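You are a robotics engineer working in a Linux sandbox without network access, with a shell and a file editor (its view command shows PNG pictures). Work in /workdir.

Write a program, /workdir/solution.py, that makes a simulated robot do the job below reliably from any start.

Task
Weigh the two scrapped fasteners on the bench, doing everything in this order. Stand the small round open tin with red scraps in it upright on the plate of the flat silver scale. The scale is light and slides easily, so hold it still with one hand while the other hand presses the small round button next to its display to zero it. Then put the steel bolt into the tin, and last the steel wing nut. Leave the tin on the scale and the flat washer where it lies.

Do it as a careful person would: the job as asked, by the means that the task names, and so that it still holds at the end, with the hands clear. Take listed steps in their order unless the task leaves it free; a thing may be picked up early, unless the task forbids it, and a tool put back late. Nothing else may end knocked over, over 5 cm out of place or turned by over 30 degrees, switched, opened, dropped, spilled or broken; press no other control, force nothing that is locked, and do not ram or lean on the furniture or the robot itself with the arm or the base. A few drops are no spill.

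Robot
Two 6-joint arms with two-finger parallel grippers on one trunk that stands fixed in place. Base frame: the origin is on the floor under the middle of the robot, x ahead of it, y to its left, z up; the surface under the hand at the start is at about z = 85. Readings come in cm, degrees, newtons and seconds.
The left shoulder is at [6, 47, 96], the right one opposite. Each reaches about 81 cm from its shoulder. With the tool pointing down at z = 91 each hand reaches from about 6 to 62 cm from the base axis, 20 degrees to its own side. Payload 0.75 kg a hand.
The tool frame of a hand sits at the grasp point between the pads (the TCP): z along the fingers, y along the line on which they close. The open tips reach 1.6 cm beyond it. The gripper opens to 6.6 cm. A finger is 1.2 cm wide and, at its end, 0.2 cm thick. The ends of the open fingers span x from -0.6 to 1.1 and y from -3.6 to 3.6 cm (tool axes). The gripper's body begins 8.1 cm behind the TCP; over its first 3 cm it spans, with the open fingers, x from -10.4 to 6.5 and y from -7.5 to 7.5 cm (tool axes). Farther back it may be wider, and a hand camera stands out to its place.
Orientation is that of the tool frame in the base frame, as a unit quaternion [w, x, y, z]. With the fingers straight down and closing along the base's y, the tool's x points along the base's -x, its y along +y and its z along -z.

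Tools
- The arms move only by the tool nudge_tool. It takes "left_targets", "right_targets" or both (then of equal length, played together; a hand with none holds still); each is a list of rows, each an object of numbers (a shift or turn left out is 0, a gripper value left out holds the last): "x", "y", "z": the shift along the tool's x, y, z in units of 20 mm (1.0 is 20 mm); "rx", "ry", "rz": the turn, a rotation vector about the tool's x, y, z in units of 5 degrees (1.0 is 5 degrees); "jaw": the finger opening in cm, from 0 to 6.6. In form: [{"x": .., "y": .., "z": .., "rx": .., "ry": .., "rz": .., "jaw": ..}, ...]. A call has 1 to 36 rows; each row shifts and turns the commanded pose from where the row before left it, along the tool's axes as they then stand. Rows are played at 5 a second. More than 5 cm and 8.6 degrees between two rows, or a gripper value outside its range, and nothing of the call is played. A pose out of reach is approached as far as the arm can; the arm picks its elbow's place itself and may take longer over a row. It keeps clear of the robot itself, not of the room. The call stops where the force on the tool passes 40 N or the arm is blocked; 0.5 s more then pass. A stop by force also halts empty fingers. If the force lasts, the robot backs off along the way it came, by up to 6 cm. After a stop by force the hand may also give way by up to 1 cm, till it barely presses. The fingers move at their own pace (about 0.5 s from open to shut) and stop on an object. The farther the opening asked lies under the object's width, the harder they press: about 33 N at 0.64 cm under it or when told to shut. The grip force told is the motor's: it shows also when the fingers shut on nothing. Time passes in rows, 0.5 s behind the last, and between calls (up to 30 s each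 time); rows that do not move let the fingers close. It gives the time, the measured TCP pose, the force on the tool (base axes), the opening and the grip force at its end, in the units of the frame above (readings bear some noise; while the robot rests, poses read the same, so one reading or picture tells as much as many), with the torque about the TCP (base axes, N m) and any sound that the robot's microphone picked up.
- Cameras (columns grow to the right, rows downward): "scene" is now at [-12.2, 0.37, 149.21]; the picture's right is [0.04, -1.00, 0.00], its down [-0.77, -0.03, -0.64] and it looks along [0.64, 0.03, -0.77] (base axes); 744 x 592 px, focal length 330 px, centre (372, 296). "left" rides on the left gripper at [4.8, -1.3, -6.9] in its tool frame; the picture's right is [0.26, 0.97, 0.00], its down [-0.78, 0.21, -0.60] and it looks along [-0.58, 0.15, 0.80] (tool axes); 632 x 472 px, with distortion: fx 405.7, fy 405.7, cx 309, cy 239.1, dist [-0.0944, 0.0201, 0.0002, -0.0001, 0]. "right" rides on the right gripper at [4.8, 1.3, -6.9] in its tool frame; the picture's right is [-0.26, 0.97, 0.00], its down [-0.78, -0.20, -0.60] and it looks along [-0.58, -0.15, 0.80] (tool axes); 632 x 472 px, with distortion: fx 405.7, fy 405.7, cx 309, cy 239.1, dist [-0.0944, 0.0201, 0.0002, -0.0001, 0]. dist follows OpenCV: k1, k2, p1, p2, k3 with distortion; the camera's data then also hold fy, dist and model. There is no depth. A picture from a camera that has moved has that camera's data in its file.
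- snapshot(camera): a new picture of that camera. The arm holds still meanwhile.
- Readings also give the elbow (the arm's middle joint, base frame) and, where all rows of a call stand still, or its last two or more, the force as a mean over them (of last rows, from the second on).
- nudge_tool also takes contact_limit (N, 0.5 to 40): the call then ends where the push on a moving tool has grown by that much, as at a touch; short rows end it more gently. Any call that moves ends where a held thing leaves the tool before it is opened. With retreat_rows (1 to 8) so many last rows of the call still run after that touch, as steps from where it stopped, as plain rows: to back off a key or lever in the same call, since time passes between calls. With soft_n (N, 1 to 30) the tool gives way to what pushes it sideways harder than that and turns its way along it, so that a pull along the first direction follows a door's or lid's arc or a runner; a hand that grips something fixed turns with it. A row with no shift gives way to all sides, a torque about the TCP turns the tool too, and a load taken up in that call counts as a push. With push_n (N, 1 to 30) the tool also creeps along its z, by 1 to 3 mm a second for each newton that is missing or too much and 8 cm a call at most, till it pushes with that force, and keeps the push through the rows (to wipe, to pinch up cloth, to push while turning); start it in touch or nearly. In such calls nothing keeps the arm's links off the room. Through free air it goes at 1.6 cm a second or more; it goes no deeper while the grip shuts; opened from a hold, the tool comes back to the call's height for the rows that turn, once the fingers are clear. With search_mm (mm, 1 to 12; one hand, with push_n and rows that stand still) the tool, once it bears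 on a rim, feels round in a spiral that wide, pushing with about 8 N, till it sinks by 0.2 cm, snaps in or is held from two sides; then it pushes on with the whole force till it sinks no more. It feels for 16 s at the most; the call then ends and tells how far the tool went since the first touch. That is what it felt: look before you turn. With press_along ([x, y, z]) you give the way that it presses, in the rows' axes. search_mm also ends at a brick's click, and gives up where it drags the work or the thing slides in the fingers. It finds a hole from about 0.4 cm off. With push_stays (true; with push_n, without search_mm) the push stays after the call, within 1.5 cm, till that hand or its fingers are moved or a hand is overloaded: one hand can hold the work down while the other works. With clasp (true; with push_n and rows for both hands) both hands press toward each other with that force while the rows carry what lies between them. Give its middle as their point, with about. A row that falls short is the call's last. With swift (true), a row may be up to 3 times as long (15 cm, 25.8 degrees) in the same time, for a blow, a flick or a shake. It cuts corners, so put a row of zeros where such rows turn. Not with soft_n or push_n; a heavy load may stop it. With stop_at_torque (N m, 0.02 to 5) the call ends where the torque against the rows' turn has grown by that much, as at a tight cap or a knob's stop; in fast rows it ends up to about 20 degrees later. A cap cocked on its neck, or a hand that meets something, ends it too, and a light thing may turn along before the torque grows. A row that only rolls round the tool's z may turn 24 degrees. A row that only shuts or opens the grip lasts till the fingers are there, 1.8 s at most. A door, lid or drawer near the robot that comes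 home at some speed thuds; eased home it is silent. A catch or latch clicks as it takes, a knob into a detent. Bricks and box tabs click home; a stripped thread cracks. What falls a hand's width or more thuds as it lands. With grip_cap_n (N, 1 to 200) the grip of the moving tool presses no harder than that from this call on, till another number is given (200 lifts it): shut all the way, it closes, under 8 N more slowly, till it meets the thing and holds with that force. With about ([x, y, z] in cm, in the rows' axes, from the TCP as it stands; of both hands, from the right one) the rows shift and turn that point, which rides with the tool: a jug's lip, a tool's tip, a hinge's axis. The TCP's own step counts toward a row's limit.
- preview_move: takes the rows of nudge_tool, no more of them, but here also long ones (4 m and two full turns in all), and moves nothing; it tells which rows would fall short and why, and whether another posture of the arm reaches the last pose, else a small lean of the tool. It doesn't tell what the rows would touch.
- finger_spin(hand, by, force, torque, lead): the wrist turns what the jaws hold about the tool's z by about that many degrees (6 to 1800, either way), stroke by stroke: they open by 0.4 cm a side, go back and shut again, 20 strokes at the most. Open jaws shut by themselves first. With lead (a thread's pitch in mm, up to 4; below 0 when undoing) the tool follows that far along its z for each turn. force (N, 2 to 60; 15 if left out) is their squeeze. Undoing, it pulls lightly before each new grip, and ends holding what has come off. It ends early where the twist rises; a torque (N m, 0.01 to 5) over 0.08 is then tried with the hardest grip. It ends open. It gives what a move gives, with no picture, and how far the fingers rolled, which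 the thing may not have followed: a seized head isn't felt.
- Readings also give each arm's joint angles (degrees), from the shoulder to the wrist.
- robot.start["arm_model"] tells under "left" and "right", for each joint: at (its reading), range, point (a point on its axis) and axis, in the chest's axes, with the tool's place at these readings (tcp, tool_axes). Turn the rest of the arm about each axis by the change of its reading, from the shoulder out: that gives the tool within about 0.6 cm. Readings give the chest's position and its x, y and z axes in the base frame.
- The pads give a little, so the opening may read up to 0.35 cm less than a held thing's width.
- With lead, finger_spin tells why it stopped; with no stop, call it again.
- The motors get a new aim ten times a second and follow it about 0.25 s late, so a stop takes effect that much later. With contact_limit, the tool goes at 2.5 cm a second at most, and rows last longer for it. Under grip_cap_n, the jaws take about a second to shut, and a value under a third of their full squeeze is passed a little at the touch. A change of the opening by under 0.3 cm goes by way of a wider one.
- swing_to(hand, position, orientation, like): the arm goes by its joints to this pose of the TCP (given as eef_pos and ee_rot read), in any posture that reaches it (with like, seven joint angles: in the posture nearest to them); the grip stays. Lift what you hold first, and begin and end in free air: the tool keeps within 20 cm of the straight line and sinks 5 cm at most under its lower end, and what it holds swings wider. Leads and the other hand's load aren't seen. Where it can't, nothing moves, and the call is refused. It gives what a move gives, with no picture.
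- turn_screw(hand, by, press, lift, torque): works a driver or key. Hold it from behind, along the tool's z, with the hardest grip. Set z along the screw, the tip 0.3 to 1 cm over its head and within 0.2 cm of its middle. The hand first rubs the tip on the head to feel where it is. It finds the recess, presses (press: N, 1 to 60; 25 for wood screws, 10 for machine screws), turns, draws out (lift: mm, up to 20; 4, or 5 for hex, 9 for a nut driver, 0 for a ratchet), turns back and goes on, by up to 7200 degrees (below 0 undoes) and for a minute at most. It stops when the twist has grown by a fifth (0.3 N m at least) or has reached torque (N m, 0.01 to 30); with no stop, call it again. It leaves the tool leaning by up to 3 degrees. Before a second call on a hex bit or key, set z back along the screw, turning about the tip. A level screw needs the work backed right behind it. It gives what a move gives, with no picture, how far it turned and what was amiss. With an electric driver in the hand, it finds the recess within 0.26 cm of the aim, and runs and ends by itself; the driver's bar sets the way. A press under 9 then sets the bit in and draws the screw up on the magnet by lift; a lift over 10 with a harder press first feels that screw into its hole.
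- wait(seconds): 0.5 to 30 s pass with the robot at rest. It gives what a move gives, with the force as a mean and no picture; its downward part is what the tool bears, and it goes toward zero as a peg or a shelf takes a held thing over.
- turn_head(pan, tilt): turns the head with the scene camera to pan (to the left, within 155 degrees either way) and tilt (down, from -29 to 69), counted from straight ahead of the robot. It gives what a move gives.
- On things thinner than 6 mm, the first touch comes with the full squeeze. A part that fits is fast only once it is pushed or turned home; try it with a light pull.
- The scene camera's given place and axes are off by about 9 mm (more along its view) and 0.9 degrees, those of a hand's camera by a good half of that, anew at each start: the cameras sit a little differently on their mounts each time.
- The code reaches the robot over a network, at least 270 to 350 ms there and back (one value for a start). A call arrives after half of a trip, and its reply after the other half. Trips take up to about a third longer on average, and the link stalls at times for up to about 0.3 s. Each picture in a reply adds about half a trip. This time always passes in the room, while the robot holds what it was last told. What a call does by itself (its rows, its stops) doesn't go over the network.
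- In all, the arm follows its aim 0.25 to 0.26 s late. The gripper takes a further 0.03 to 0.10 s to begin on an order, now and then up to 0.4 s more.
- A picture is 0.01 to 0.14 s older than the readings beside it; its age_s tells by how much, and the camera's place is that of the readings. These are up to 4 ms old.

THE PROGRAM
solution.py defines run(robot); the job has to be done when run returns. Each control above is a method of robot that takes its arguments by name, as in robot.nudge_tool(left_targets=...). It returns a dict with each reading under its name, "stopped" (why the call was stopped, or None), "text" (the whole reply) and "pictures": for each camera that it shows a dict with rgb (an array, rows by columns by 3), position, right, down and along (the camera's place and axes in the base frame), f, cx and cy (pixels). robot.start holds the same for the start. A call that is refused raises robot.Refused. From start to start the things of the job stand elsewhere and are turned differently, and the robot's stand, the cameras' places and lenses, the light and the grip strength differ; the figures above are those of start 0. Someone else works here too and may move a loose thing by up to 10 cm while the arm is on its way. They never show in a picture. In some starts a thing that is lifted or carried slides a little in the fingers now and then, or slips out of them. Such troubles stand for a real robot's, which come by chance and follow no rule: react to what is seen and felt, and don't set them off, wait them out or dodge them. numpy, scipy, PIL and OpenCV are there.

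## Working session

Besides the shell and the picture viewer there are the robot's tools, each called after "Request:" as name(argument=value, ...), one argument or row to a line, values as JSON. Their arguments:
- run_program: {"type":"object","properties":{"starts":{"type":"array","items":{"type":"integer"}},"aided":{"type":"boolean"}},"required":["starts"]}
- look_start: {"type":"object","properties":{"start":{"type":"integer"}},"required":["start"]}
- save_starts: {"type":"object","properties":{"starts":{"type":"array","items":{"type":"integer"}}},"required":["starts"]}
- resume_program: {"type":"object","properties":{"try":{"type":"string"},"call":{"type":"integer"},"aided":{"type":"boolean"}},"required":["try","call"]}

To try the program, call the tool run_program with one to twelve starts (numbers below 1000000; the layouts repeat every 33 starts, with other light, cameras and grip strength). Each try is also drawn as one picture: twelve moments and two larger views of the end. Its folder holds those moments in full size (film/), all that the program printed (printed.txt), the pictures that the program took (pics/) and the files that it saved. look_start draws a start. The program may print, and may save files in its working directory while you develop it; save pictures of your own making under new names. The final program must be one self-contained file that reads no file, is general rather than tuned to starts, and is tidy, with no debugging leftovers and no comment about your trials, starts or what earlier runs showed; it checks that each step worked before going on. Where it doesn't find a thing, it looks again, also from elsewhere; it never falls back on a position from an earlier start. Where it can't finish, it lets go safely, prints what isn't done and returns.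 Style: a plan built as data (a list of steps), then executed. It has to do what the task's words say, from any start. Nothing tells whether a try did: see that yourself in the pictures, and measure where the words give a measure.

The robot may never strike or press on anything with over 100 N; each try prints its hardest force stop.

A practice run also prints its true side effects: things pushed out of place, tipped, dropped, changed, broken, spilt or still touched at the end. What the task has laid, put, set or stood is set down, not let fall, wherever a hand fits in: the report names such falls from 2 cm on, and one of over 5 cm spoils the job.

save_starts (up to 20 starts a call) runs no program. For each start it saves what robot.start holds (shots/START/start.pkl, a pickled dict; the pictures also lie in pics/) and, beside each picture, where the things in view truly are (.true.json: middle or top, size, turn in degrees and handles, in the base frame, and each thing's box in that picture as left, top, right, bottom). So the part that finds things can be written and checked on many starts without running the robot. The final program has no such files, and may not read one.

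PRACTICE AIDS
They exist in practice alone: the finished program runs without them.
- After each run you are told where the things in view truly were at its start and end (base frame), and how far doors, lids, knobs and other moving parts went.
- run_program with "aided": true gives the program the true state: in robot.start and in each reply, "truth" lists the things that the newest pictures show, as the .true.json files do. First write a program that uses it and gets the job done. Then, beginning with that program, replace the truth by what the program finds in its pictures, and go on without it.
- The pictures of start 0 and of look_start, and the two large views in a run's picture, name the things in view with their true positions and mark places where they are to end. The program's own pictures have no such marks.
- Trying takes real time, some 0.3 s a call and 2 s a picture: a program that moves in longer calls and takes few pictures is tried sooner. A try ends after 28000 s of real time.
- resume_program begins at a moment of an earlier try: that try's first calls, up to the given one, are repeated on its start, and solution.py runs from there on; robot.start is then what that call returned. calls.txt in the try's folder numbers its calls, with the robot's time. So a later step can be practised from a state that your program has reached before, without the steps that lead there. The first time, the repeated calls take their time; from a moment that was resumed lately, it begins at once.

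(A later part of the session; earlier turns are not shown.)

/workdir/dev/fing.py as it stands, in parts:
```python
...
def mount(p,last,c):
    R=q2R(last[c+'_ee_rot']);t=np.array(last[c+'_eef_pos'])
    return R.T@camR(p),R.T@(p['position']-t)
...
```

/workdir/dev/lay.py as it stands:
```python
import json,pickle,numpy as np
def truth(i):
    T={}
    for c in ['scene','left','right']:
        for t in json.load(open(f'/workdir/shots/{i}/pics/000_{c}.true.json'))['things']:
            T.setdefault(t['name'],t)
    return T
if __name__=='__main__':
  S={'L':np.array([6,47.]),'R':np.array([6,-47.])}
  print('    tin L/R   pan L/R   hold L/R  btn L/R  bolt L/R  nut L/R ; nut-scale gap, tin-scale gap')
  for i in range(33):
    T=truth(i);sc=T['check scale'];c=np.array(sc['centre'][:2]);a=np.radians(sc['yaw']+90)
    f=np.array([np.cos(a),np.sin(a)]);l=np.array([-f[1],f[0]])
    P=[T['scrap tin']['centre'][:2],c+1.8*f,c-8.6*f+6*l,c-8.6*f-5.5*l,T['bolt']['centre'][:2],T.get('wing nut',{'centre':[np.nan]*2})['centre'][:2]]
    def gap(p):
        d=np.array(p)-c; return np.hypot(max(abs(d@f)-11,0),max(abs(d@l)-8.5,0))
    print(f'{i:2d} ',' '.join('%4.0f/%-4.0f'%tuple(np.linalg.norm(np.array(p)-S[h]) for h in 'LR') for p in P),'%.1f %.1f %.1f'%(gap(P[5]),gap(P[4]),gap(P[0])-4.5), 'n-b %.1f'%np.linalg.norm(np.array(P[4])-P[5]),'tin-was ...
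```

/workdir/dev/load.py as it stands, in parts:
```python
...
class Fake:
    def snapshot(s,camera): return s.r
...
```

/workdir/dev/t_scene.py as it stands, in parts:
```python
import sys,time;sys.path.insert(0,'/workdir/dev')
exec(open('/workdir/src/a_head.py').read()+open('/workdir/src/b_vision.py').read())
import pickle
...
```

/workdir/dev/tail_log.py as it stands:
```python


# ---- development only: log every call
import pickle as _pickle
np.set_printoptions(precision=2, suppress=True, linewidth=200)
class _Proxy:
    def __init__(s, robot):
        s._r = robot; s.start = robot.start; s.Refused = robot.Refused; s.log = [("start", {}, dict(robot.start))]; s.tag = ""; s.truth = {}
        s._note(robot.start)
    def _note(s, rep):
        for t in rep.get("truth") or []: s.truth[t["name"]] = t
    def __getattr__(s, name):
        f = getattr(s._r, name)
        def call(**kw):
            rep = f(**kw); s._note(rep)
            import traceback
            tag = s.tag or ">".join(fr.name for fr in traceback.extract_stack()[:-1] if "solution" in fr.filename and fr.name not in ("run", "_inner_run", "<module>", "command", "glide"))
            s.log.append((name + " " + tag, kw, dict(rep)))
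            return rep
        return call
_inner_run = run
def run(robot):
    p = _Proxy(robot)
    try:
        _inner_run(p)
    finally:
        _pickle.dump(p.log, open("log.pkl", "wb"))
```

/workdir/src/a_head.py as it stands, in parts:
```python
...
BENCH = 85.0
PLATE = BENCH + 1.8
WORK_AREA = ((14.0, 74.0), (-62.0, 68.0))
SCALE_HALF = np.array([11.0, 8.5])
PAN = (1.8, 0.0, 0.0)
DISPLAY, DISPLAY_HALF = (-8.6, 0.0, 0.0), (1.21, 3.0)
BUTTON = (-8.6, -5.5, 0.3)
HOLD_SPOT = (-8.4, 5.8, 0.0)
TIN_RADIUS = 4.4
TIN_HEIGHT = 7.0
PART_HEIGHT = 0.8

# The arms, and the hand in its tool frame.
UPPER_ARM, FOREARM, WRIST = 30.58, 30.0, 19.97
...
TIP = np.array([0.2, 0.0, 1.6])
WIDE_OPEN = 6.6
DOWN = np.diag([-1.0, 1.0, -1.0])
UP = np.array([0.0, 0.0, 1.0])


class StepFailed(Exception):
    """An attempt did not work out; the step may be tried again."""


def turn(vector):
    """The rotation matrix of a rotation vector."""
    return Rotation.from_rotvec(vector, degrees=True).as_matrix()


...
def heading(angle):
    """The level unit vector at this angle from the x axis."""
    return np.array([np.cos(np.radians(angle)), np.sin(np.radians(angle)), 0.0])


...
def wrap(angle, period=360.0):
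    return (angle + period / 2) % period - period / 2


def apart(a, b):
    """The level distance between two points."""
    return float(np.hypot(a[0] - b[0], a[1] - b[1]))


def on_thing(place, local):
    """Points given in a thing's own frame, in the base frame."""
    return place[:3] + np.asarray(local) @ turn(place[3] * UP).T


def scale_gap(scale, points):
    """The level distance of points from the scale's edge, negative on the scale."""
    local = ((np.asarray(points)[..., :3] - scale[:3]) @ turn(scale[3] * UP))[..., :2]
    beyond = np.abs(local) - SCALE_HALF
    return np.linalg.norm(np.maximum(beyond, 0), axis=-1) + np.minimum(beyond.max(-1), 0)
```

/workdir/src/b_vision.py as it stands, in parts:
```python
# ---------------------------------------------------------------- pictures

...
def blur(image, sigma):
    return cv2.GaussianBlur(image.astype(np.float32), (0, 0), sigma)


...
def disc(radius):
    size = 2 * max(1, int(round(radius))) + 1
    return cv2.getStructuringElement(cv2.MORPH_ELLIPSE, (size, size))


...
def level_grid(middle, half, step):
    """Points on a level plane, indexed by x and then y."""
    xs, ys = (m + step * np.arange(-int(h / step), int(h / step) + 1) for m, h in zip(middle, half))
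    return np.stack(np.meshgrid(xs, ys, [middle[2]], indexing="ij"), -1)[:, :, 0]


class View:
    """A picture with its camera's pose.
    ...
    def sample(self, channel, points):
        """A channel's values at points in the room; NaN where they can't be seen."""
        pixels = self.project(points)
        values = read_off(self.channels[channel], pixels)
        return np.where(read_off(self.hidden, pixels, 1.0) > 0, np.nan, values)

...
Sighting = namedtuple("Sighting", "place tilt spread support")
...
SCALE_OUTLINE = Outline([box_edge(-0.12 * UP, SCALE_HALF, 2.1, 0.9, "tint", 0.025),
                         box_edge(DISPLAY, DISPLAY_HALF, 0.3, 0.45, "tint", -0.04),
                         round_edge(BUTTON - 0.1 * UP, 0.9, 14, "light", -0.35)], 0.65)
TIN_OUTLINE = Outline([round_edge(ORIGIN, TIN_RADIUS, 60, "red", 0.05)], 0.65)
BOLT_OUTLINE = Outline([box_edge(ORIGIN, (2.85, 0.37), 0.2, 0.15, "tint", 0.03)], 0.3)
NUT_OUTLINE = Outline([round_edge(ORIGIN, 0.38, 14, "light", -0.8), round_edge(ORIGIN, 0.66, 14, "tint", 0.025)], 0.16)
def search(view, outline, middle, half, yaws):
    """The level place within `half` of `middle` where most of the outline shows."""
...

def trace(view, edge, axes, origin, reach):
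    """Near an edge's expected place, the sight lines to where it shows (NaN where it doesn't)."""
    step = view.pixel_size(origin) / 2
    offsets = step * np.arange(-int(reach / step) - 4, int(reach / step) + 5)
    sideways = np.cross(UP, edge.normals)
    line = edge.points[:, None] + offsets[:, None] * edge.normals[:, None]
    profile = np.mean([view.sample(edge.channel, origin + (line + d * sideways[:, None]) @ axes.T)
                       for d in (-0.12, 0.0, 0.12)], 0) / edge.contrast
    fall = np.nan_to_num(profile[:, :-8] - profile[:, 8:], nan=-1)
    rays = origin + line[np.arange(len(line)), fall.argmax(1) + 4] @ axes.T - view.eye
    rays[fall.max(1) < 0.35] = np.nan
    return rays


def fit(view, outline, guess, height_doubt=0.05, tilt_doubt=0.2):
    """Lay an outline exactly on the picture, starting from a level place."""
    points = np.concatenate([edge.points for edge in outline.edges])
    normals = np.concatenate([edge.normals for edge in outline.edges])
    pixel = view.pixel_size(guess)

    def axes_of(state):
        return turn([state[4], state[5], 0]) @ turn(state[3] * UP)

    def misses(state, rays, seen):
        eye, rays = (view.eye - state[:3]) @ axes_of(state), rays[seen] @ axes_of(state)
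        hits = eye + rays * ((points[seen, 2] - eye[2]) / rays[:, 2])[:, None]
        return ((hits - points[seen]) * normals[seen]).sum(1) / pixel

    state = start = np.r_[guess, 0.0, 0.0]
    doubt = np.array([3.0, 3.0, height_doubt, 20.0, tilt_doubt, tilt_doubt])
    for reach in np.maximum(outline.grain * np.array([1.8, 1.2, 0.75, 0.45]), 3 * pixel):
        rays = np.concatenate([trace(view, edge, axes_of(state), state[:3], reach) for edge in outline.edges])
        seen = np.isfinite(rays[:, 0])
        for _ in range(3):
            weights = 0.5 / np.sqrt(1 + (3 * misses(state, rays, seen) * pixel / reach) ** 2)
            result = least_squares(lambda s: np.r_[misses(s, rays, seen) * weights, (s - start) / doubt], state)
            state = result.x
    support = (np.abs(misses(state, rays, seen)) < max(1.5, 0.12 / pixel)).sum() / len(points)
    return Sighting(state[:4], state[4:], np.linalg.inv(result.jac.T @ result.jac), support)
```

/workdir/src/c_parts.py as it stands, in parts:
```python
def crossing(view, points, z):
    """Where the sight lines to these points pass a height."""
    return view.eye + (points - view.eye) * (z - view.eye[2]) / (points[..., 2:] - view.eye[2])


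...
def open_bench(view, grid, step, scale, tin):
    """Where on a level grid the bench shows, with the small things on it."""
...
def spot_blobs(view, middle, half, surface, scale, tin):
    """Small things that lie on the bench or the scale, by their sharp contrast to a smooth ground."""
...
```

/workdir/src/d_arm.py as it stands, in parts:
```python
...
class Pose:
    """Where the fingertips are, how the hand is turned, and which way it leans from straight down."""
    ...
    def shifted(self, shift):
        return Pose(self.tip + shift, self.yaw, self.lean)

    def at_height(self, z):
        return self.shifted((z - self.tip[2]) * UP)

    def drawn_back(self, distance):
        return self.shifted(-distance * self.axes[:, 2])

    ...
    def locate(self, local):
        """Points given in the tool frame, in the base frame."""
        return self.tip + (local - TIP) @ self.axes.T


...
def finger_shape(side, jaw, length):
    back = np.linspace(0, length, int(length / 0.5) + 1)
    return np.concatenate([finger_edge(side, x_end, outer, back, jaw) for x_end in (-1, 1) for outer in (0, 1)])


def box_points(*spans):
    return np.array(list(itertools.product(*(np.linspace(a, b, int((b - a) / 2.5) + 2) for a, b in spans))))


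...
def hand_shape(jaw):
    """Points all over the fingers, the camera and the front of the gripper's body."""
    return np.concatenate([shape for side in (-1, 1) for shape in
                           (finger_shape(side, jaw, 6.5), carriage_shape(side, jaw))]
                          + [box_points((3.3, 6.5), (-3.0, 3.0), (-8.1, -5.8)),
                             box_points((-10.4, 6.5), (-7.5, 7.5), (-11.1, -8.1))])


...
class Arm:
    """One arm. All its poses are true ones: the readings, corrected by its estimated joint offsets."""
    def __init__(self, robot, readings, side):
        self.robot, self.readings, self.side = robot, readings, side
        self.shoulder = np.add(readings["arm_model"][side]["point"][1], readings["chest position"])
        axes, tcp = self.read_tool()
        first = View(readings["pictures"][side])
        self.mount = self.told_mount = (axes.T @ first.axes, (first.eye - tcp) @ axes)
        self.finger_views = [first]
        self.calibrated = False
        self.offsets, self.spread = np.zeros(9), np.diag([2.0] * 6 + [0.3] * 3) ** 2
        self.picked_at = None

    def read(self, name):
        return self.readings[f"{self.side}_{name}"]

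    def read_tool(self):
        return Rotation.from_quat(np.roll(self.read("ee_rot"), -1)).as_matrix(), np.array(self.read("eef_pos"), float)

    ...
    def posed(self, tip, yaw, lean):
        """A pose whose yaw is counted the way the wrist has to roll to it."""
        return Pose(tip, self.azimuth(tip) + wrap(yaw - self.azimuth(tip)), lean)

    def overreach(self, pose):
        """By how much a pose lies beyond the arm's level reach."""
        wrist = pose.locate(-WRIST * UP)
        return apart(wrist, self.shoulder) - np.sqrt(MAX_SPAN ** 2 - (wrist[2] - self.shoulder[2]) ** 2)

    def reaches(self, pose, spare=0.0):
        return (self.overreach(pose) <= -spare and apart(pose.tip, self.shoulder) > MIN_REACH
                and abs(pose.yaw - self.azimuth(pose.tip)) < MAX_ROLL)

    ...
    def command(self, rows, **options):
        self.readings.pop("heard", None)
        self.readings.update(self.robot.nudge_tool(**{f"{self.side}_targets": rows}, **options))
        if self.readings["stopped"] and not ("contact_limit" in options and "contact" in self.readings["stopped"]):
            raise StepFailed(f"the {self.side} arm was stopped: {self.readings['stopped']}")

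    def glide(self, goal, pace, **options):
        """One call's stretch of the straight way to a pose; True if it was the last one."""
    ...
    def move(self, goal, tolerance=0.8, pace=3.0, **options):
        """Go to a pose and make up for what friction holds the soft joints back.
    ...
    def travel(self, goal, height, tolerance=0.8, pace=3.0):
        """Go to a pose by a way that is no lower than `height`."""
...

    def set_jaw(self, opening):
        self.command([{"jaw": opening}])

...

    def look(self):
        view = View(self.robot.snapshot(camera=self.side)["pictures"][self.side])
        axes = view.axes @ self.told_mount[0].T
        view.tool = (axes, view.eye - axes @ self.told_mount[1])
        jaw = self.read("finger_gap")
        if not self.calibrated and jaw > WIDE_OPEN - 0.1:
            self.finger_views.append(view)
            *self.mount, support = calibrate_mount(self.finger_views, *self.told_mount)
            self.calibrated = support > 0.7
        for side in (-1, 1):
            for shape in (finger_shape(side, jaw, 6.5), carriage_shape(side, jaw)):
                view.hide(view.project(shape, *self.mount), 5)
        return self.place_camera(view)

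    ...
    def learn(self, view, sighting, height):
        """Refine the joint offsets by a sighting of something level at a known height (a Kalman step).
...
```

```bash
cd /workdir; python - <<'EOF'
p='/workdir/src/b_vision.py';s=open(p).read()
s=s.replace('''    support = (np.abs(misses(state, rays, seen)) < max(1.5, 0.12 / pixel)).sum() / len(points)
    return Sighting(state[:4], state[4:], np.linalg.inv(result.jac.T @ result.jac), support)
''','''    found = (np.abs(misses(state, rays, seen)) < max(1.5, 0.12 / pixel)).sum()
    in_view = np.isfinite(view.sample("light", state[:3] + points @ axes_of(state).T)).sum()
    support = found / max(in_view, min(40, 0.5 * len(points)))
    return Sighting(state[:4], state[4:], np.linalg.inv(result.jac.T @ result.jac), support)


def find(view, outline, middle, half, yaws=(0,), **doubts):
    return fit(view, outline, search(view, outline, middle, half, yaws), **doubts)
''')
s=s.replace('''def trace(view, edge''','''def trace(view, edge''')
open(p,'w').write(s)

p='/workdir/src/c_parts.py';s=open(p).read()
s+='''Part = namedtuple("Part", "name outline yaws lengths half_size twists")
BOLT = Part("bolt", BOLT_OUTLINE, range(0, 180, 5), (4.8, 7.5), (2.9, 0.8, 1.7), (0,))
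WING_NUT = Part("wing nut", NUT_OUTLINE, (0,), (2.0, 4.8), (1.9, 0.6, 1.9), (0, -15, 15, -30, 30))


def find_part(view, part, near, surface, scale, tin, tumbled):
    """A fastener's place in a close view. One that has tumbled may lie in any way, so its size has to do."""
    blobs = [blob for blob in spot_blobs(view, near, (10, 10), surface, scale, tin) if blob.width > 1.1]
    blobs.sort(key=lambda blob: apart(blob.place, near))
    for blob in blobs:
        sighting = find(view, part.outline, blob.place, [part.half_size[0]] * 2, part.yaws)
        if sighting.support > (0.6 if part is BOLT else 0.72) and blob.length > part.lengths[0]:
            return np.r_[sighting.place[:3], (sighting if part is BOLT else blob).place[3]]
    for blob in blobs if tumbled else ():
        washer = blob.length < 3.1 and blob.width > 0.75 * blob.length
        if part.lengths[0] < blob.length < part.lengths[1] and blob.contrast > 0.12 and not washer:
            return blob.place
    return None


def read_display(view, scale):
    """The dark strokes on the display, straightened, or None if it is out of sight."""
    local = level_grid(DISPLAY, np.subtract(DISPLAY_HALF, 0.2), 0.04)
    light = view.sample("light", on_thing(scale, local))
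    if np.isnan(light).any():
        return None
    ink = cv2.morphologyEx(blur(light, 1.0), cv2.MORPH_BLACKHAT, disc(7))
    return ink / ink.max() if ink.max() > 0.08 else None


def shows_zero(ink):
    """Whether the text is as short as one digit and the unit."""
    return np.ptp(np.flatnonzero(ink.max(0) > 0.35)) * 0.04 < 2.9


def likeness(ink, other):
    return cv2.matchTemplate(blur(ink, 1.5), blur(other, 1.5)[4:-4, 4:-4], cv2.TM_CCOEFF_NORMED).max()


'''
open(p,'w').write(s)

p='/workdir/src/d_arm.py';s=open(p).read()
i=s.index('    def set_jaw(');j=s.index('    def look(self)')
s=s[:i]+'''    def lower(self, goal):
        """Ease down to a pose. Returns how far short of it a touch has stopped the hand."""
        for _ in range(4):
            before = self.pose().tip[2]
            self.glide(goal, 1.2, contact_limit=8)
            now = self.pose().tip[2]
            if now < goal.tip[2] + 0.3 or (self.readings["stopped"] and before - now < 0.25):
                break
        return now - goal.tip[2]

    def touch_down(self, height, force, **options):
        """Creep down to a surface that the fingertips should meet at `height`; returns by how much they missed it."""
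        downward = (self.read_tool()[0].T @ -UP).tolist()
        for count in range(10):
            before = self.pose().tip[2]
            self.command([{}] * 6, push_n=force, press_along=downward, **options)
            now = self.pose().tip[2]
            if (count and before - now < 0.08) or now < height - 2.0 or self.readings.get("heard") == "click":
                break
        return now - height

    def set_jaw(self, opening):
        self.command([{"jaw": opening}])

    def holds(self):
        return self.picked_at is not None and self.read("finger_gap") > 0.08

    # Looking

    def viewpoint(self, target, distance, yaw=None):
        """The most upright pose, high above everything, that shows a point just off the fingertips."""
        yaw = self.azimuth(target) if yaw is None else yaw
        sight = np.array([-0.41, -0.07 * np.sign(self.told_mount[1][1]), 0.91])
        for lean in range(0, 45, 5):
            pose = self.posed(target[:3], yaw, lean * heading(self.azimuth(target)))
            pose = pose.shifted(target[:3] - pose.locate(self.mount[1] + distance * sight))
            ray = pose.axes @ sight
            pose = pose.shifted(ray * max(SAFE_HEIGHT - pose.tip[2], 0) / min(ray[2], -0.3))
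            if self.overreach(pose) < 0:
                break
        return pose

'''+s[j:]
s=s.replace("        self.picked_at = None\n\n    def read(","        self.scene_offset = np.zeros(4)\n        self.picked_at = None\n\n    def read(")
s=s.replace('''not ("contact_limit" in options and "contact" in self.readings["stopped"]):''','''"contact_limit" not in options:''')
open(p,'w').write(s)
p='/workdir/src/a_head.py';s=open(p).read()
s=s.replace("WORK_AREA = ((14.0, 74.0), (-62.0, 68.0))\n","BENCH_MIDDLE, BENCH_HALF = (43.0, 3.0), (27.0, 65.0)\n")
s=s.replace("PART_HEIGHT = 0.8\n","PART_HEIGHT = 0.8\nSAFE_HEIGHT = PLATE + TIN_HEIGHT + 3.2\n")
open(p,'w').write(s)
EOF
cat > src/e_plan.py <<'EOF'
# ---------------------------------------------------------------- choosing how to grip

Way = namedtuple("Way", "cost above at")
NO_WAY = Way(np.inf, None, None)


def clearance(points, scale, tin, into_tin=False):
    """The least distance of these points from the scale and from the tin, or from its wall when reaching in."""
    radius = np.linalg.norm((points - tin[:3])[:, :2], axis=1)
    aside = TIN_RADIUS - 0.15 - 0.06 * (tin[2] - points[:, 2]) - radius if into_tin else radius - TIN_RADIUS
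    from_scale = np.inf if scale is None else np.maximum(scale_gap(scale, points), points[:, 2] - PLATE).min()
    return min(np.maximum(aside, points[:, 2] - tin[2]).min(), from_scale)


def resting(pose, jaw, height):
    """The pose lowered or raised until the lowest part of the fingertips is at this height."""
    tips = pose.locate(np.concatenate([finger_shape(side, jaw, 0) for side in (-1, 1)]))
    return pose.shifted((height - tips[:, 2].min()) * UP)


def plan_part_grip(arm, part, place, scale, tin):
    """The most upright way to close the fingers across a fastener."""
    on_bench = place[2] < PLATE
    leans = [(0, 0)] + list(itertools.product(range(4, 41, 4), range(0, 360, 20)))
    options = []
    for flip, twist, (lean, toward) in itertools.product((0, 180), part.twists, leans):
        yaw, toward = place[3] + flip + twist, arm.azimuth(place) + toward
        slant = lean * abs(np.sin(np.radians(toward - yaw)))
        roll = abs(wrap(yaw - arm.azimuth(place)))
        options.append((0.5 * lean + slant + 0.3 * abs(twist) + 0.01 * roll, yaw, lean, toward))
    shape = hand_shape(PART_JAW)
    for cost, yaw, lean, toward in sorted(options):
        at = arm.posed(place[:3] - 0.3 * UP, yaw, lean * heading(toward))
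        at = resting(at.drawn_back(-0.4), PART_JAW, place[2] - PART_HEIGHT)
        above = at.drawn_back(5.0)
        if (arm.reaches(at, 0.7) and arm.reaches(above) and all(
                clearance(pose.locate(shape), scale if on_bench else None, tin) > (1.2 if on_bench else 0.4)
                for pose in (at, above))):
            return Way(cost, above, at)
    return NO_WAY


def held_shape(part, lean):
    """The corners of a fastener, in the frame of a tool that has gripped it with this forward lean."""
    length, width, height = part.half_size
    return TIP + box_points((-length, length), (-width, width), (-height, 0.0)) * [1, 0.5, 1] @ turn([0, -lean, 0])


def plan_insertion(arm, load, tin):
    """The way to bring a held fastener deepest into the tin without touching its wall."""
    shape = np.concatenate([finger_shape(side, RELEASE_JAW, 8) for side in (-1, 1)]
                           + [hand_shape(RELEASE_JAW)[-150:], load])
    outward = heading(arm.azimuth(tin))
    best = NO_WAY
    for lean, roll, offset in itertools.product(range(0, 40, 3), range(-120, 121, 30), (0.0, -0.4, 0.4, 0.8, 1.2)):
        effort = 0.1 * lean + 0.003 * abs(roll) + 0.3 * abs(offset)
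        rim = arm.posed(tin[:3] + offset * outward, arm.azimuth(tin) + roll, lean * outward)
        rim = rim.shifted((tin[2] - rim.locate(load)[:, 2].min()) * UP)
        for depth in np.arange(DEEPEST, 2.4, -0.25):
            cost = effort + 8 * (DEEPEST - depth)
            at = rim.shifted(-depth * UP)
            if cost >= best.cost or not arm.reaches(at, 0.3):
                break
            back = at.drawn_back(depth).at_height(at.tip[2] + depth + 2.0)
            for above in (at.at_height(back.tip[2]), at.at_height(back.tip[2]).toward(back, 0.5), back):
                if arm.reaches(above) and cost < best.cost and all(
                        clearance(at.toward(above, share).locate(shape), None, tin, True) > 0.45
                        for share in (0, 0.25, 0.5, 0.75)):
                    best = Way(cost, above, at)
    return best


def wall_pinch(arm, tin, yaw, side, lean):
    """The pose that pinches the tin's wall, the tin to one side, the hand leaning along the wall."""
    along, inward = heading(yaw), side * heading(yaw + 90)
    depth = PINCH_DEPTH * np.cos(np.radians(lean))
    ahead = 0.5 * depth * np.tan(np.radians(lean))
    return arm.posed(tin[:3] - (TIN_RADIUS - 0.15) * inward + ahead * along - depth * UP, yaw,
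                     lean * along + TIN_TAPER * inward)


def plan_tin_carry(arm, tin, goal):
    """The most upright pinch that reaches the tin and its goal: (cost, pinch at the tin, pinch at the goal)."""
    for lean in range(0, 36, 3):
        plans = []
        for side in (-1, 1):
            ends = []
            for place in (tin, goal):
                azimuth, options = arm.azimuth(place), []
                for yaw in azimuth + np.arange(-130, 131, 10):
                    pose = wall_pinch(arm, place, yaw, side, lean)
                    if arm.reaches(pose.at_height(max(tin[2], goal[2]) + 1.0), 0.3):
                        far_side = -side * heading(yaw + 90)[0]
                        options.append((abs(yaw - azimuth) / 90 + 2 * far_side, (yaw, side, lean)))
                ends.append(min(options, default=(np.inf, None)))
            plans.append((ends[0][0] + ends[1][0], ends[0][1], ends[1][1]))
        awkwardness, start, end = min(plans, key=lambda plan: plan[0])
        if np.isfinite(awkwardness):
            return lean, start, end
    return np.inf, None, None


def plan_fingertip(arm, scale, spot, tin):
    """The way to set the shut fingertips on a spot of the scale, leaning away from the other hand."""
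    point = on_thing(scale, spot)
    across, outward = heading(scale[3] - 90 * np.sign(spot[1])), heading(arm.azimuth(point))
    for lean in range(0, 45, 3):
        at = arm.posed(point, scale[3], lean * outward + max(20 - lean * outward @ across, 0) * across)
        tips = at.locate(np.concatenate([finger_shape(side, 0, 0) for side in (-1, 1)]))
        at = at.shifted(point - tips[tips[:, 2] < tips[:, 2].min() + 0.15].mean(0))
        above = at.drawn_back(1.5).at_height(at.tip[2] + 4.5)
        if arm.reaches(at.shifted(1.5 * UP), 0.5) and clearance(at.locate(hand_shape(0)), None, tin) > 0.5:
            return Way(lean, above, at)
    raise StepFailed(f"the {arm.side} hand can't reach the scale")


EOF
cat > src/f_job.py <<'EOF'
# ---------------------------------------------------------------- the job

class Job:
    """The robot at the bench. `scale` and `tin` are where the scene camera saw them last."""

    def __init__(self, robot):
        self.robot, self.readings = robot, dict(robot.start)
        self.left, self.right = self.arms = [Arm(robot, self.readings, side) for side in ("left", "right")]
        self.head = self.scene = self.scale = self.tin = self.display = None
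        self.last_seen = {}

    def other(self, arm):
        return self.right if arm is self.left else self.left

    def park(self, arm):
        """Move an empty hand aside, wide open, where it hides nothing."""
        aside = Pose(arm.shoulder + (19.0, 3.0 * np.sign(arm.shoulder[1]), 12.0))
        arm.travel(aside, SAFE_HEIGHT, 3.0)
        if arm.read("finger_gap") < WIDE_OPEN - 0.1:
            arm.set_jaw(WIDE_OPEN)

    # Finding things

    def scene_view(self, head):
        if head != self.head:
            self.robot.turn_head(pan=head[0], tilt=head[1])
            self.head = head
        return View(self.robot.snapshot(camera="scene")["pictures"]["scene"])

    def survey(self, heads=HEAD_POSES):
        """Find the scale and the tin with the scene camera."""
        for arm in self.arms:
            self.park(arm)
        for head in heads:
            view = self.scene_view(head)
            scale = find(view, SCALE_OUTLINE, (*BENCH_MIDDLE, PLATE), BENCH_HALF, range(-90, 91, 6))
            rim = search(view, TIN_OUTLINE, (*BENCH_MIDDLE, PLATE + TIN_HEIGHT), BENCH_HALF, (0,))
            if scale_gap(scale.place, rim) > -2:
                rim[:3] = crossing(view, rim[:3], BENCH + TIN_HEIGHT)
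            tin = fit(view, TIN_OUTLINE, rim)
            if scale.support > 0.45 and tin.support > 0.45:
                self.scene, self.scale, self.tin = view, scale.place, tin.place
                return
        raise StepFailed("the scale or the upright tin can't be seen")

    def tin_on_pan(self):
        local = (self.tin[:3] - on_thing(self.scale, PAN)) @ turn(self.scale[3] * UP)
        return np.abs(local[:2]).max() < 3.0

    def sight_scale(self, arm):
        """Look at the whole scale with a hand camera, which also calibrates that arm. Returns view and place."""
        expected = self.scale + arm.scene_offset
        for distance, twist in ((26, 0), (29, 25), (24, -25)):
            arm.travel(arm.viewpoint(on_thing(expected, (-6.5, 0, 0)), distance, expected[3] + twist), SAFE_HEIGHT, 2.0)
            view = arm.look()
            sighting = find(view, SCALE_OUTLINE, expected, (13, 13), expected[3] + np.arange(-21, 22, 3),
                            height_doubt=2.0, tilt_doubt=5.0)
            if arm.calibrated and sighting.support > 0.55:
                place = arm.learn(view, sighting, PLATE)
                if apart(place, self.scale) > 5.5:
                    raise StepFailed("the scale has been moved")
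                arm.scene_offset = (place - self.scale) * (1, 1, 0, 1)
                return view, place
        raise StepFailed(f"the {arm.side} camera doesn't find the scale")

    def ready(self, arm):
        if not arm.scene_offset.any():
            self.sight_scale(arm)

    def sight_tin(self, arm, expected, half):
        sighting = find(arm.look(), TIN_OUTLINE, expected, (half, half), height_doubt=0.3, tilt_doubt=0.4)
        if sighting.support < 0.55:
            raise StepFailed("the tin isn't where it was seen")
        return sighting.place

    def spots_to_look_at(self, part, surface):
        """Where a fastener may lie: what the scene camera suggests, then all over the surface."""
        for head in HEAD_POSES if surface == BENCH else HEAD_POSES[:1]:
            if head != self.head:
                self.survey([head])
            blobs = spot_blobs(self.scene, BENCH_MIDDLE, BENCH_HALF, surface, self.scale, self.tin)
            blobs = [blob for blob in blobs if blob.width > 1.5 and blob.length < 9]
            blobs.sort(key=lambda blob: -blob.length if part is BOLT else blob.shade)
            yield from (blob.place for blob in blobs[:4])
        if surface == BENCH:
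            spots = level_grid((42, 0, BENCH + PART_HEIGHT), (14, 45), 14).reshape(-1, 3)
            spots = [spot for spot in spots if scale_gap(self.scale, spot) > -4]
        else:
            spots = on_thing(self.scale, [(x, y, PART_HEIGHT) for x in (-6, 6) for y in (-6, 6)])
        last = self.last_seen.get(part.name, self.scale)
        yield from (np.r_[spot, 0] for spot in sorted(spots, key=lambda spot: apart(spot, last)))

    def sight_part(self, arm, part, near):
        surface = BENCH if near[2] < PLATE else PLATE
        return find_part(arm.look(), part, near, surface, self.scale + arm.scene_offset, self.tin + arm.scene_offset,
                         part.name in self.last_seen)

    def free_spot(self):
        """A clear spot on the bench that both hands reach, for passing a thing from one to the other."""
        step = 0.25
        grid = level_grid((*BENCH_MIDDLE, BENCH), BENCH_HALF, step)
        free = open_bench(self.scene, grid, step, self.scale, self.tin)
        for blob in spot_blobs(self.scene, BENCH_MIDDLE, BENCH_HALF, BENCH, self.scale, self.tin):
            free &= np.linalg.norm((grid - blob.place[:3])[..., :2], axis=-1) > 3.0
        room = cv2.distanceTransform(np.pad(free, 1).astype(np.uint8), cv2.DIST_L2, 3)[1:-1, 1:-1] * step
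        stretch = np.max([np.linalg.norm((grid - arm.shoulder)[..., :2], axis=-1) for arm in self.arms], 0)
        return np.r_[grid.reshape(-1, 3)[(stretch + 5 * np.maximum(6.5 - room, 0)).argmin()], 0]

    # Handling things

    def grip(self, arm, name):
        arm.set_jaw(0.0)
        arm.picked_at = arm.pose()
        self.check_grip(arm, name)

    def check_grip(self, arm, name):
        if not arm.holds():
            raise StepFailed(f"the {name} isn't in the {arm.side} hand")

    def let_go(self, arm, opening):
        arm.set_jaw(opening)
        arm.picked_at = None

    def set_down(self, arm, pose, name):
        """From above a pose, lower what the hand holds until it rests there, and let go."""
        arm.move(pose.at_height(pose.tip[2] + 1.2), 0.4, 1.2)
        self.check_grip(arm, name)
        if abs(arm.touch_down(pose.tip[2], 3.0)) > 1.9:
            raise StepFailed(f"the {name} found no rest where it was to be set down")
        self.let_go(arm, PINCH_JAW)

    def recover(self):
        """Put back whatever is held and take both hands out of the way."""
        for arm in self.arms:
            try:
                if arm.holds():
                    arm.travel(arm.picked_at.at_height(arm.picked_at.tip[2] + 4.0), arm.pose().tip[2], pace=2.0)
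                    arm.move(arm.picked_at.at_height(arm.picked_at.tip[2] + 1.5), 0.4, 1.2)
                    arm.touch_down(arm.picked_at.tip[2], 3.0)
                    self.let_go(arm, PINCH_JAW)
                arm.picked_at = None
                self.park(arm)
            except (StepFailed, self.robot.Refused) as trouble:
                print(f"While backing off: {trouble}")

    # The tin

    def stand_tin(self):
        for _ in range(3):
            self.survey()
            if self.tin_on_pan():
                return
            self.carry_tin(*self.plan_tin_move())
        raise StepFailed("the tin doesn't stand on the plate")

    def plan_tin_move(self):
        """The arm that moves the tin next, and where to: the plate or, if that is too far, a spot on the way."""
        pan = on_thing(self.scale, PAN)
        pull = -sum(max(apart(pan, arm.shoulder) - 58, 0) * heading(arm.azimuth(pan)) for arm in self.arms)
        goal = np.r_[pan + pull * 1.8 / max(np.linalg.norm(pull), 1.8) + TIN_HEIGHT * UP, 0]
        arm = min(self.arms, key=lambda arm: apart(self.tin, arm.shoulder))
        self.ready(arm)
        leans = [plan_tin_carry(each, self.tin + each.scene_offset, goal + each.scene_offset)[0]
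                 for each in (arm, self.other(arm))]
        if leans[1] + 10 < leans[0]:
            self.park(arm)
            return self.other(arm), goal
        return arm, goal if leans[0] <= MAX_TIN_LEAN else self.free_spot() + (0, 0, TIN_HEIGHT, 0)

    def carry_tin(self, arm, goal):
        self.ready(arm)
        tin, goal = self.tin + arm.scene_offset, goal + arm.scene_offset
        arm.travel(arm.viewpoint(tin, 21), SAFE_HEIGHT, 2.0)
        tin = self.sight_tin(arm, tin, 12)
        arm.set_jaw(PINCH_JAW)
        _, start, end = plan_tin_carry(arm, tin, goal)
        if start is None:
            raise StepFailed("the tin or its goal is out of reach")
        arm.travel(wall_pinch(arm, tin, *start).at_height(tin[2] + 3.0), SAFE_HEIGHT)
        seen = self.sight_tin(arm, tin, 4)
        if apart(seen, tin) > 2:
            raise StepFailed("the tin has been moved")
        pinch = wall_pinch(arm, seen, *start)
        arm.move(pinch.at_height(seen[2] + 1.2), 0.3)
        if arm.lower(pinch) > 0.9:
            raise StepFailed("the fingers didn't get astride the tin's wall")
        self.grip(arm, "tin")

        landing = wall_pinch(arm, goal, *end).shifted((arm.pose().tip[2] - pinch.tip[2]) * UP)
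        height = landing.tip[2] - goal[2] + PLATE + TIN_HEIGHT + 2.2
        arm.move(arm.pose().at_height(height), 0.4, 1.2)
        self.check_grip(arm, "tin")
        corner = arm.pose().toward(landing.at_height(height), 0.6)
        corner.tip[0] = min(corner.tip[0], pinch.tip[0])
        arm.move(corner, 1.0, 2.0)
        arm.move(landing.at_height(height), 0.5, 2.0)
        now = fit(self.scene_view(self.head), SCALE_OUTLINE, self.scale)
        if now.support < 0.25 or apart(now.place, self.scale) > 0.8:
            raise StepFailed("the scale has been moved")
        self.set_down(arm, landing, "tin")

    # The scale

    def touch_scale(self, arm, scale, spot, force, **options):
        """Set a hand's shut fingertips on a spot of the scale."""
        tin = self.tin + arm.scene_offset
        arm.set_jaw(0.0)
        arm.travel(plan_fingertip(arm, scale, spot, tin).above, SAFE_HEIGHT)
        sighting = find(arm.look(), SCALE_OUTLINE, scale, (2.5, 2.5), scale[3] + np.arange(-6, 7, 3), height_doubt=0.3)
        if sighting.support < 0.5:
            raise StepFailed("the scale isn't where it was seen")
        at = plan_fingertip(arm, sighting.place, spot, tin).at
        arm.move(at.shifted(1.2 * UP), 0.2, 1.5)
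        if abs(arm.touch_down(at.tip[2], force, **options)) > 1.2:
            raise StepFailed(f"the {arm.side} hand didn't meet the scale")
        return sighting.place

    def zero_scale(self):
        self.stand_tin()
        presser, holder = self.right, self.left
        _, scale = self.sight_scale(presser)
        self.park(presser)
        self.touch_scale(holder, self.sight_scale(holder)[1], HOLD_SPOT, 6.0, push_stays=True)
        scale = self.touch_scale(presser, scale, BUTTON, 4.0)
        clicked = self.readings.get("heard") == "click"
        presser.move(presser.pose().at_height(PLATE + 5.0))
        self.robot.wait(seconds=2.0)
        self.park(presser)
        self.park(holder)
        self.display = self.look_at_display(presser)
        if not shows_zero(self.display):
            raise StepFailed("the display doesn't show zero" + ("" if clicked else ", and the button didn't click"))

    def look_at_display(self, arm):
        for _ in range(2):
            ink = read_display(*self.sight_scale(arm))
            if ink is not None:
                return ink
        raise StepFailed("the display can't be read")

    def weight_added(self, arm):
        ink = self.look_at_display(arm)
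        return ink if likeness(ink, self.display) < 0.8 else None

    # The fasteners

    def put_in_tin(self, part):
        for _ in range(2):
            self.stand_tin()
            ink = self.weight_added(self.right) if part.name in self.last_seen else None
            found = self.find_fastener(part, BENCH if ink is None else PLATE)
            if found is None and ink is None:
                raise StepFailed(f"the {part.name} can't be found")
            if found is not None:
                arm, place, relay = found
                load = self.pick_up(arm, part, place)
                if relay:
                    self.pass_on(arm, part)
                    continue
                self.insert(arm, part, load)
                ink = self.weight_added(arm)
                if ink is None:
                    raise StepFailed(f"the display shows no weight of the {part.name}")
            self.display = ink
            return
        raise StepFailed(f"the {part.name} is still on the bench")

    def choose_arm(self, part, place):
        """The arm that picks a fastener up, and whether it had better pass it on to the other arm."""
        grips, insertions = {}, {}
        for arm in self.arms:
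            scale, tin = self.scale + arm.scene_offset, self.tin + arm.scene_offset
            grips[arm] = plan_part_grip(arm, part, place + arm.scene_offset, scale, tin).cost
            insertions[arm] = plan_insertion(arm, held_shape(part, 0), tin).cost
        options = [(grips[arm] + (RELAY_COST + insertions[self.other(arm)] if relay else insertions[arm]), arm, relay)
                   for arm in self.arms for relay in (False, True)]
        cost, arm, relay = min(options, key=lambda option: option[0])
        return (arm if np.isfinite(cost) else None), relay

    def find_fastener(self, part, surface):
        for spot in self.spots_to_look_at(part, surface):
            arm, relay = self.choose_arm(part, spot)
            if arm is None:
                continue
            self.park(self.other(arm))
            near = spot + arm.scene_offset
            arm.travel(arm.viewpoint(near, 21), SAFE_HEIGHT, 2.0)
            place = self.sight_part(arm, part, near)
            if place is not None:
                return arm, place, relay
        return None

    def pick_up(self, arm, part, place):
        """Returns the held fastener's shape in the tool frame."""
        scale, tin = self.scale + arm.scene_offset, self.tin + arm.scene_offset
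        arm.set_jaw(PART_JAW)
        for _ in range(3):
            way = plan_part_grip(arm, part, place, scale, tin)
            if way is NO_WAY:
                raise StepFailed(f"the {part.name} lies out of the {arm.side} hand's reach")
            arm.travel(way.above, SAFE_HEIGHT, 0.6)
            before, place = place, self.sight_part(arm, part, place)
            if place is None:
                raise StepFailed(f"the {part.name} isn't where it was seen")
            twist = wrap(place[3] - before[3], 180)
            if apart(place, before) < 1.5 and abs(twist) < 20:
                break
        at = Pose(way.at.tip + place[:3] - before[:3], way.at.yaw + twist, way.at.lean)
        arm.move(at.shifted(1.0 * UP), 0.2, 1.5)
        self.last_seen[part.name] = place
        if abs(arm.touch_down(at.tip[2], 3.0)) > 1.5:
            raise StepFailed(f"the fingers didn't get down beside the {part.name}")
        self.grip(arm, part.name)
        arm.move(arm.pose().drawn_back(3.0), pace=1.5)
        self.check_grip(arm, part.name)
        return held_shape(part, at.lean @ heading(at.yaw)[:2])

    def pass_on(self, arm, part):
        spot = self.free_spot() + arm.scene_offset
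        grip = arm.picked_at
        twist = wrap(arm.azimuth(spot) - arm.azimuth(grip.tip))
        landing = Pose((*spot[:2], grip.tip[2] if grip.tip[2] < PLATE else grip.tip[2] - PLATE + BENCH),
                       grip.yaw + twist, turn(twist * UP)[:2, :2] @ grip.lean)
        arm.travel(landing.shifted(3.0 * UP), self.carry_height(arm, landing), pace=2.0)
        self.set_down(arm, landing, part.name)
        self.last_seen[part.name] = spot

    def carry_height(self, arm, goal):
        """Low over the bench, so that nothing can fall far, unless the scale is in the way."""
        way = np.linspace(arm.pose().tip, goal.tip, 20)
        low = scale_gap(self.scale + arm.scene_offset, way).min() > 7
        return BENCH + 4.0 if low else SAFE_HEIGHT

    def insert(self, arm, part, load):
        tin = self.tin + arm.scene_offset
        way = plan_insertion(arm, load, tin)
        if way is NO_WAY:
            raise StepFailed(f"the {arm.side} hand can't reach into the tin")
        arm.travel(way.above, way.above.tip[2] + 0.8, 0.6, 2.0)
        seen = self.sight_tin(arm, tin, 4)
        way = plan_insertion(arm, load, seen)
        if way is NO_WAY:
            raise StepFailed(f"the {arm.side} hand can't reach into the tin")
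        arm.move(way.above, 0.2, 1.5)
        short = arm.lower(way.at)
        self.check_grip(arm, part.name)
        if short > 2.0:
            arm.move(way.above)
            raise StepFailed(f"the {part.name} met something on its way into the tin")
        self.let_go(arm, min(arm.read("finger_gap") + 0.8, RELEASE_JAW + 0.3))
        arm.move(way.above, pace=1.5)
        arm.set_jaw(WIDE_OPEN)

    def clear_hands(self):
        self.survey()
        if not self.tin_on_pan():
            raise StepFailed("the tin no longer stands on the plate")


Step = namedtuple("Step", "goal action arguments")
PLAN = [
    Step("stand the tin on the scale", Job.stand_tin, ()),
    Step("hold the scale and zero it", Job.zero_scale, ()),
    Step("put the bolt into the tin", Job.put_in_tin, (BOLT,)),
    Step("put the wing nut into the tin", Job.put_in_tin, (WING_NUT,)),
    Step("leave the tin on the scale with the hands clear", Job.clear_hands, ()),
]


def run(robot):
    job = Job(robot)
    for index, step in enumerate(PLAN):
        for _ in range(ATTEMPTS):
            try:
                step.action(job, *step.arguments)
                print(f"Done: {step.goal}")
                break
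            except (StepFailed, robot.Refused) as trouble:
                print(f"Trying to {step.goal}: {trouble}")
                job.recover()
        else:
            print("Not done: " + "; ".join(step.goal for step in PLAN[index:]))
            return
EOF
python - <<'EOF'
p='/workdir/src/a_head.py';s=open(p).read()
s=s.replace('''UP = np.array([0.0, 0.0, 1.0])
''','''UP = np.array([0.0, 0.0, 1.0])

# How things are handled.
PINCH_JAW, PINCH_DEPTH, TIN_TAPER, MAX_TIN_LEAN = 3.4, 2.4, 4.0, 30
PART_JAW, RELEASE_JAW, DEEPEST, RELAY_COST = 3.8, 1.7, 5.2, 14.0
HEAD_POSES = [(0, 55), (20, 62), (-20, 48)]
ATTEMPTS = 5
''')
open(p,'w').write(s)
EOF
cat > build.sh <<'EOF'
#!/bin/bash
cd /workdir; cat src/[a-f]_*.py > solution.py; [ "$1" = dev ] && cat dev/tail_log.py >> solution.py; python -c "import solution"
EOF
chmod +x build.sh; ./build.sh
cat > dev/t_plan.py <<'EOF'
import sys,pickle,time;sys.path[:0]=['/workdir','/workdir/dev']
from solution import *
from lay import truth
class R: pass
for i in range(33):
    r=R();r.start=pickle.load(open(f'shots/{i}/start.pkl','rb'));j=Job(r);T=truth(i);t0=time.time()
    sc=T['check scale'];j.scale=np.r_[sc['centre'][:2],PLATE,sc['yaw']+90];j.tin=np.r_[T['scrap tin']['centre'][:2],92,0]
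    j.ready=lambda a:0;j.park=lambda a:0;j.free_spot=lambda:np.array([30,0,85.,0])
    arm,goal=j.plan_tin_move();lean,a,b=plan_tin_carry(arm,j.tin,goal)
    out='%2d tin %s %s lean %s yaw %d>%d side %d'%(i,arm.side[0],'RELAY' if goal[2]<93 else '',lean,a[0],b[0],a[1])
    if goal[2]<93:j.tin=goal;arm,goal=j.plan_tin_move()
    j.tin=goal
    out+=' hold %d press %d'%(plan_fingertip(j.left,j.scale,HOLD_SPOT,goal).cost,plan_fingertip(j.right,j.scale,BUTTON,goal).cost)
    for part in(BOLT,WING_NUT):
        if part.name not in T:continue
        pl=np.r_[T[part.name]['centre'][:2],85.8,T[part.name]['yaw']];arm,relay=j.choose_arm(part,pl)
        g=plan_part_grip(arm,part,pl,j.scale,goal);w=plan_insertion(j.other(arm) if relay else arm,held_shape(part,0 if relay else g.at.lean@heading(g.at.yaw)[:2]),goal)
        out+=' | %s%s g%d/%d in %d z%.1f'%(arm.side[0],' RELAY' if relay else '',np.linalg.norm(g.at.lean),g.cost,np.linalg.norm(w.at.lean),w.at.tip[2])
    print(out,'%.1fs'%(time.time()-t0))
EOF
python dev/t_plan.py
```

```text
 0 tin l  lean 0 yaw -74>-95 side 1 hold 0 press 0 | r g0/0 in 0 z88.8 | r g0/0 in 12 z89.0 1.2s
 1 tin l RELAY lean 0 yaw -67>-72 side 1 hold 0 press 0 | r g0/0 in 12 z89.7 | r g0/0 in 14 z89.6 2.0s
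 2 tin l  lean 0 yaw -69>-86 side 1 hold 0 press 0 | r g0/0 in 0 z88.8 | r g0/0 in 12 z89.0 1.1s
 3 tin l  lean 0 yaw -69>-121 side 1 hold 0 press 0 | r g0/0 in 9 z89.3 | r g0/0 in 12 z89.0 1.5s
 4 tin l  lean 0 yaw -68>-67 side 1 hold 0 press 0 | r g0/0 in 29 z91.3 | r g0/0 in 29 z90.8 1.9s
 5 tin l  lean 0 yaw -69>-76 side 1 hold 0 press 0 | r g0/0 in 23 z90.5 | r g0/0 in 23 z90.4 1.8s
 6 tin l RELAY lean 0 yaw -67>-72 side 1 hold 3 press 0 | r g0/0 in 15 z89.9 | r g0/0 in 15 z89.6 1.7s
 7 tin l  lean 0 yaw -75>-124 side 1 hold 0 press 0 | r g0/0 in 27 z90.9 | r g0/0 in 30 z90.8 2.3s
 8 tin l  lean 0 yaw -74>-67 side 1 hold 0 press 0 | r g0/0 in 2 z89.0 | r g0/0 in 11 z89.0 1.2s
 9 tin l  lean 0 yaw -69>-105 side 1 hold 0 press 0 | r g0/0 in 0 z88.8 | r g0/0 in 12 z89.0 1.2s
10 tin l  lean 0 yaw -67>-99 side 1 hold 0 press 0 | r g0/0 in 0 z88.8 | r g0/0 in 12 z89.0 1.1s
11 tin l  lean 0 yaw -70>-66 side 1 hold 0 press 0 | r g0/0 in 36 z91.6 | l g24/15 in 0 z89.4 1.4s
12 tin l  lean 0 yaw -69>-86 side 1 hold 0 press 24 | l g8/4 in 12 z89.6 | l g0/0 in 12 z89.0 1.0s
13 tin l  lean 0 yaw -73>-74 side 1 hold 0 press 0 | r g0/0 in 6 z89.2 | r g0/0 in 12 z89.0 1.1s
14 tin l  lean 0 yaw -71>-79 side 1 hold 0 press 0 | l g0/0 in 6 z89.2 | r g0/0 in 18 z89.7 1.6s
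15 tin l  lean 24 yaw -73>-76 side 1 hold 0 press 0 | r g0/0 in 24 z90.5 | r g20/29 in 24 z90.4 2.8s
16 tin l  lean 0 yaw -75>-102 side 1 hold 0 press 0 | l g0/0 in 12 z89.7 | l g23/12 in 12 z89.2 1.5s
17 tin l  lean 27 yaw -72>-74 side 1 hold 0 press 0 | r g0/0 in 30 z91.3 | r g0/0 in 30 z91.3 2.5s
18 tin l  lean 0 yaw -71>-91 side 1 hold 0 press 0 | r g0/0 in 0 z88.8 | r g0/0 in 12 z89.0 1.1s
19 tin l  lean 24 yaw -67>-68 side 1 hold 0 press 0 | r g0/0 in 15 z89.9 | r g0/0 in 18 z89.7 2.1s
20 tin l  lean 0 yaw 18>73 side -1 hold 0 press 0 | r g0/0 in 33 z91.4 | r RELAY g20/12 in 12 z89.0 1.4s
21 tin l  lean 0 yaw -75>-73 side 1 hold 0 press 0 | r g0/0 in 15 z89.9 | r g0/0 in 15 z89.6 1.6s
22 tin l  lean 0 yaw -72>-74 side 1 hold 0 press 0 | r g0/0 in 36 z91.6 | r RELAY g0/0 in 12 z89.0 1.1s
23 tin l  lean 0 yaw -71>-74 side 1 hold 0 press 0 | l g16/10 in 0 z89.4 0.4s
24 tin l  lean 0 yaw -70>-71 side 1 hold 0 press 0 | l g0/0 in 0 z88.8 | l g4/6 in 12 z88.9 0.7s
25 tin l  lean 9 yaw -75>-98 side 1 hold 0 press 12 | l g8/4 in 18 z90.1 | r RELAY g0/0 in 18 z89.7 1.5s
26 tin l  lean 0 yaw -71>-117 side 1 hold 0 press 0 | r g0/0 in 21 z90.1 | r g3/3 in 21 z89.9 1.9s
27 tin l  lean 30 yaw -68>-71 side 1 hold 0 press 0 | r g0/0 in 9 z89.3 | r g0/0 in 12 z89.0 1.7s
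28 tin l  lean 0 yaw -66>-89 side 1 hold 0 press 0 | r g0/0 in 15 z89.9 | r g4/6 in 18 z89.7 1.7s
29 tin l  lean 0 yaw -75>-119 side 1 hold 0 press 0 | r g0/0 in 18 z90.0 | r g0/0 in 18 z89.7 1.9s
30 tin l  lean 0 yaw -68>-69 side 1 hold 0 press 3 | r RELAY g0/0 in 0 z88.8 | r RELAY g0/0 in 12 z89.0 0.9s
31 tin l  lean 30 yaw -71>-70 side 1 hold 0 press 0 | r g0/0 in 12 z89.7 | r g0/0 in 12 z89.2 2.0s
32 tin l  lean 12 yaw -67>-110 side 1 hold 0 press 0 | r g0/0 in 0 z88.8 | r g0/0 in 11 z89.0 1.3s
```

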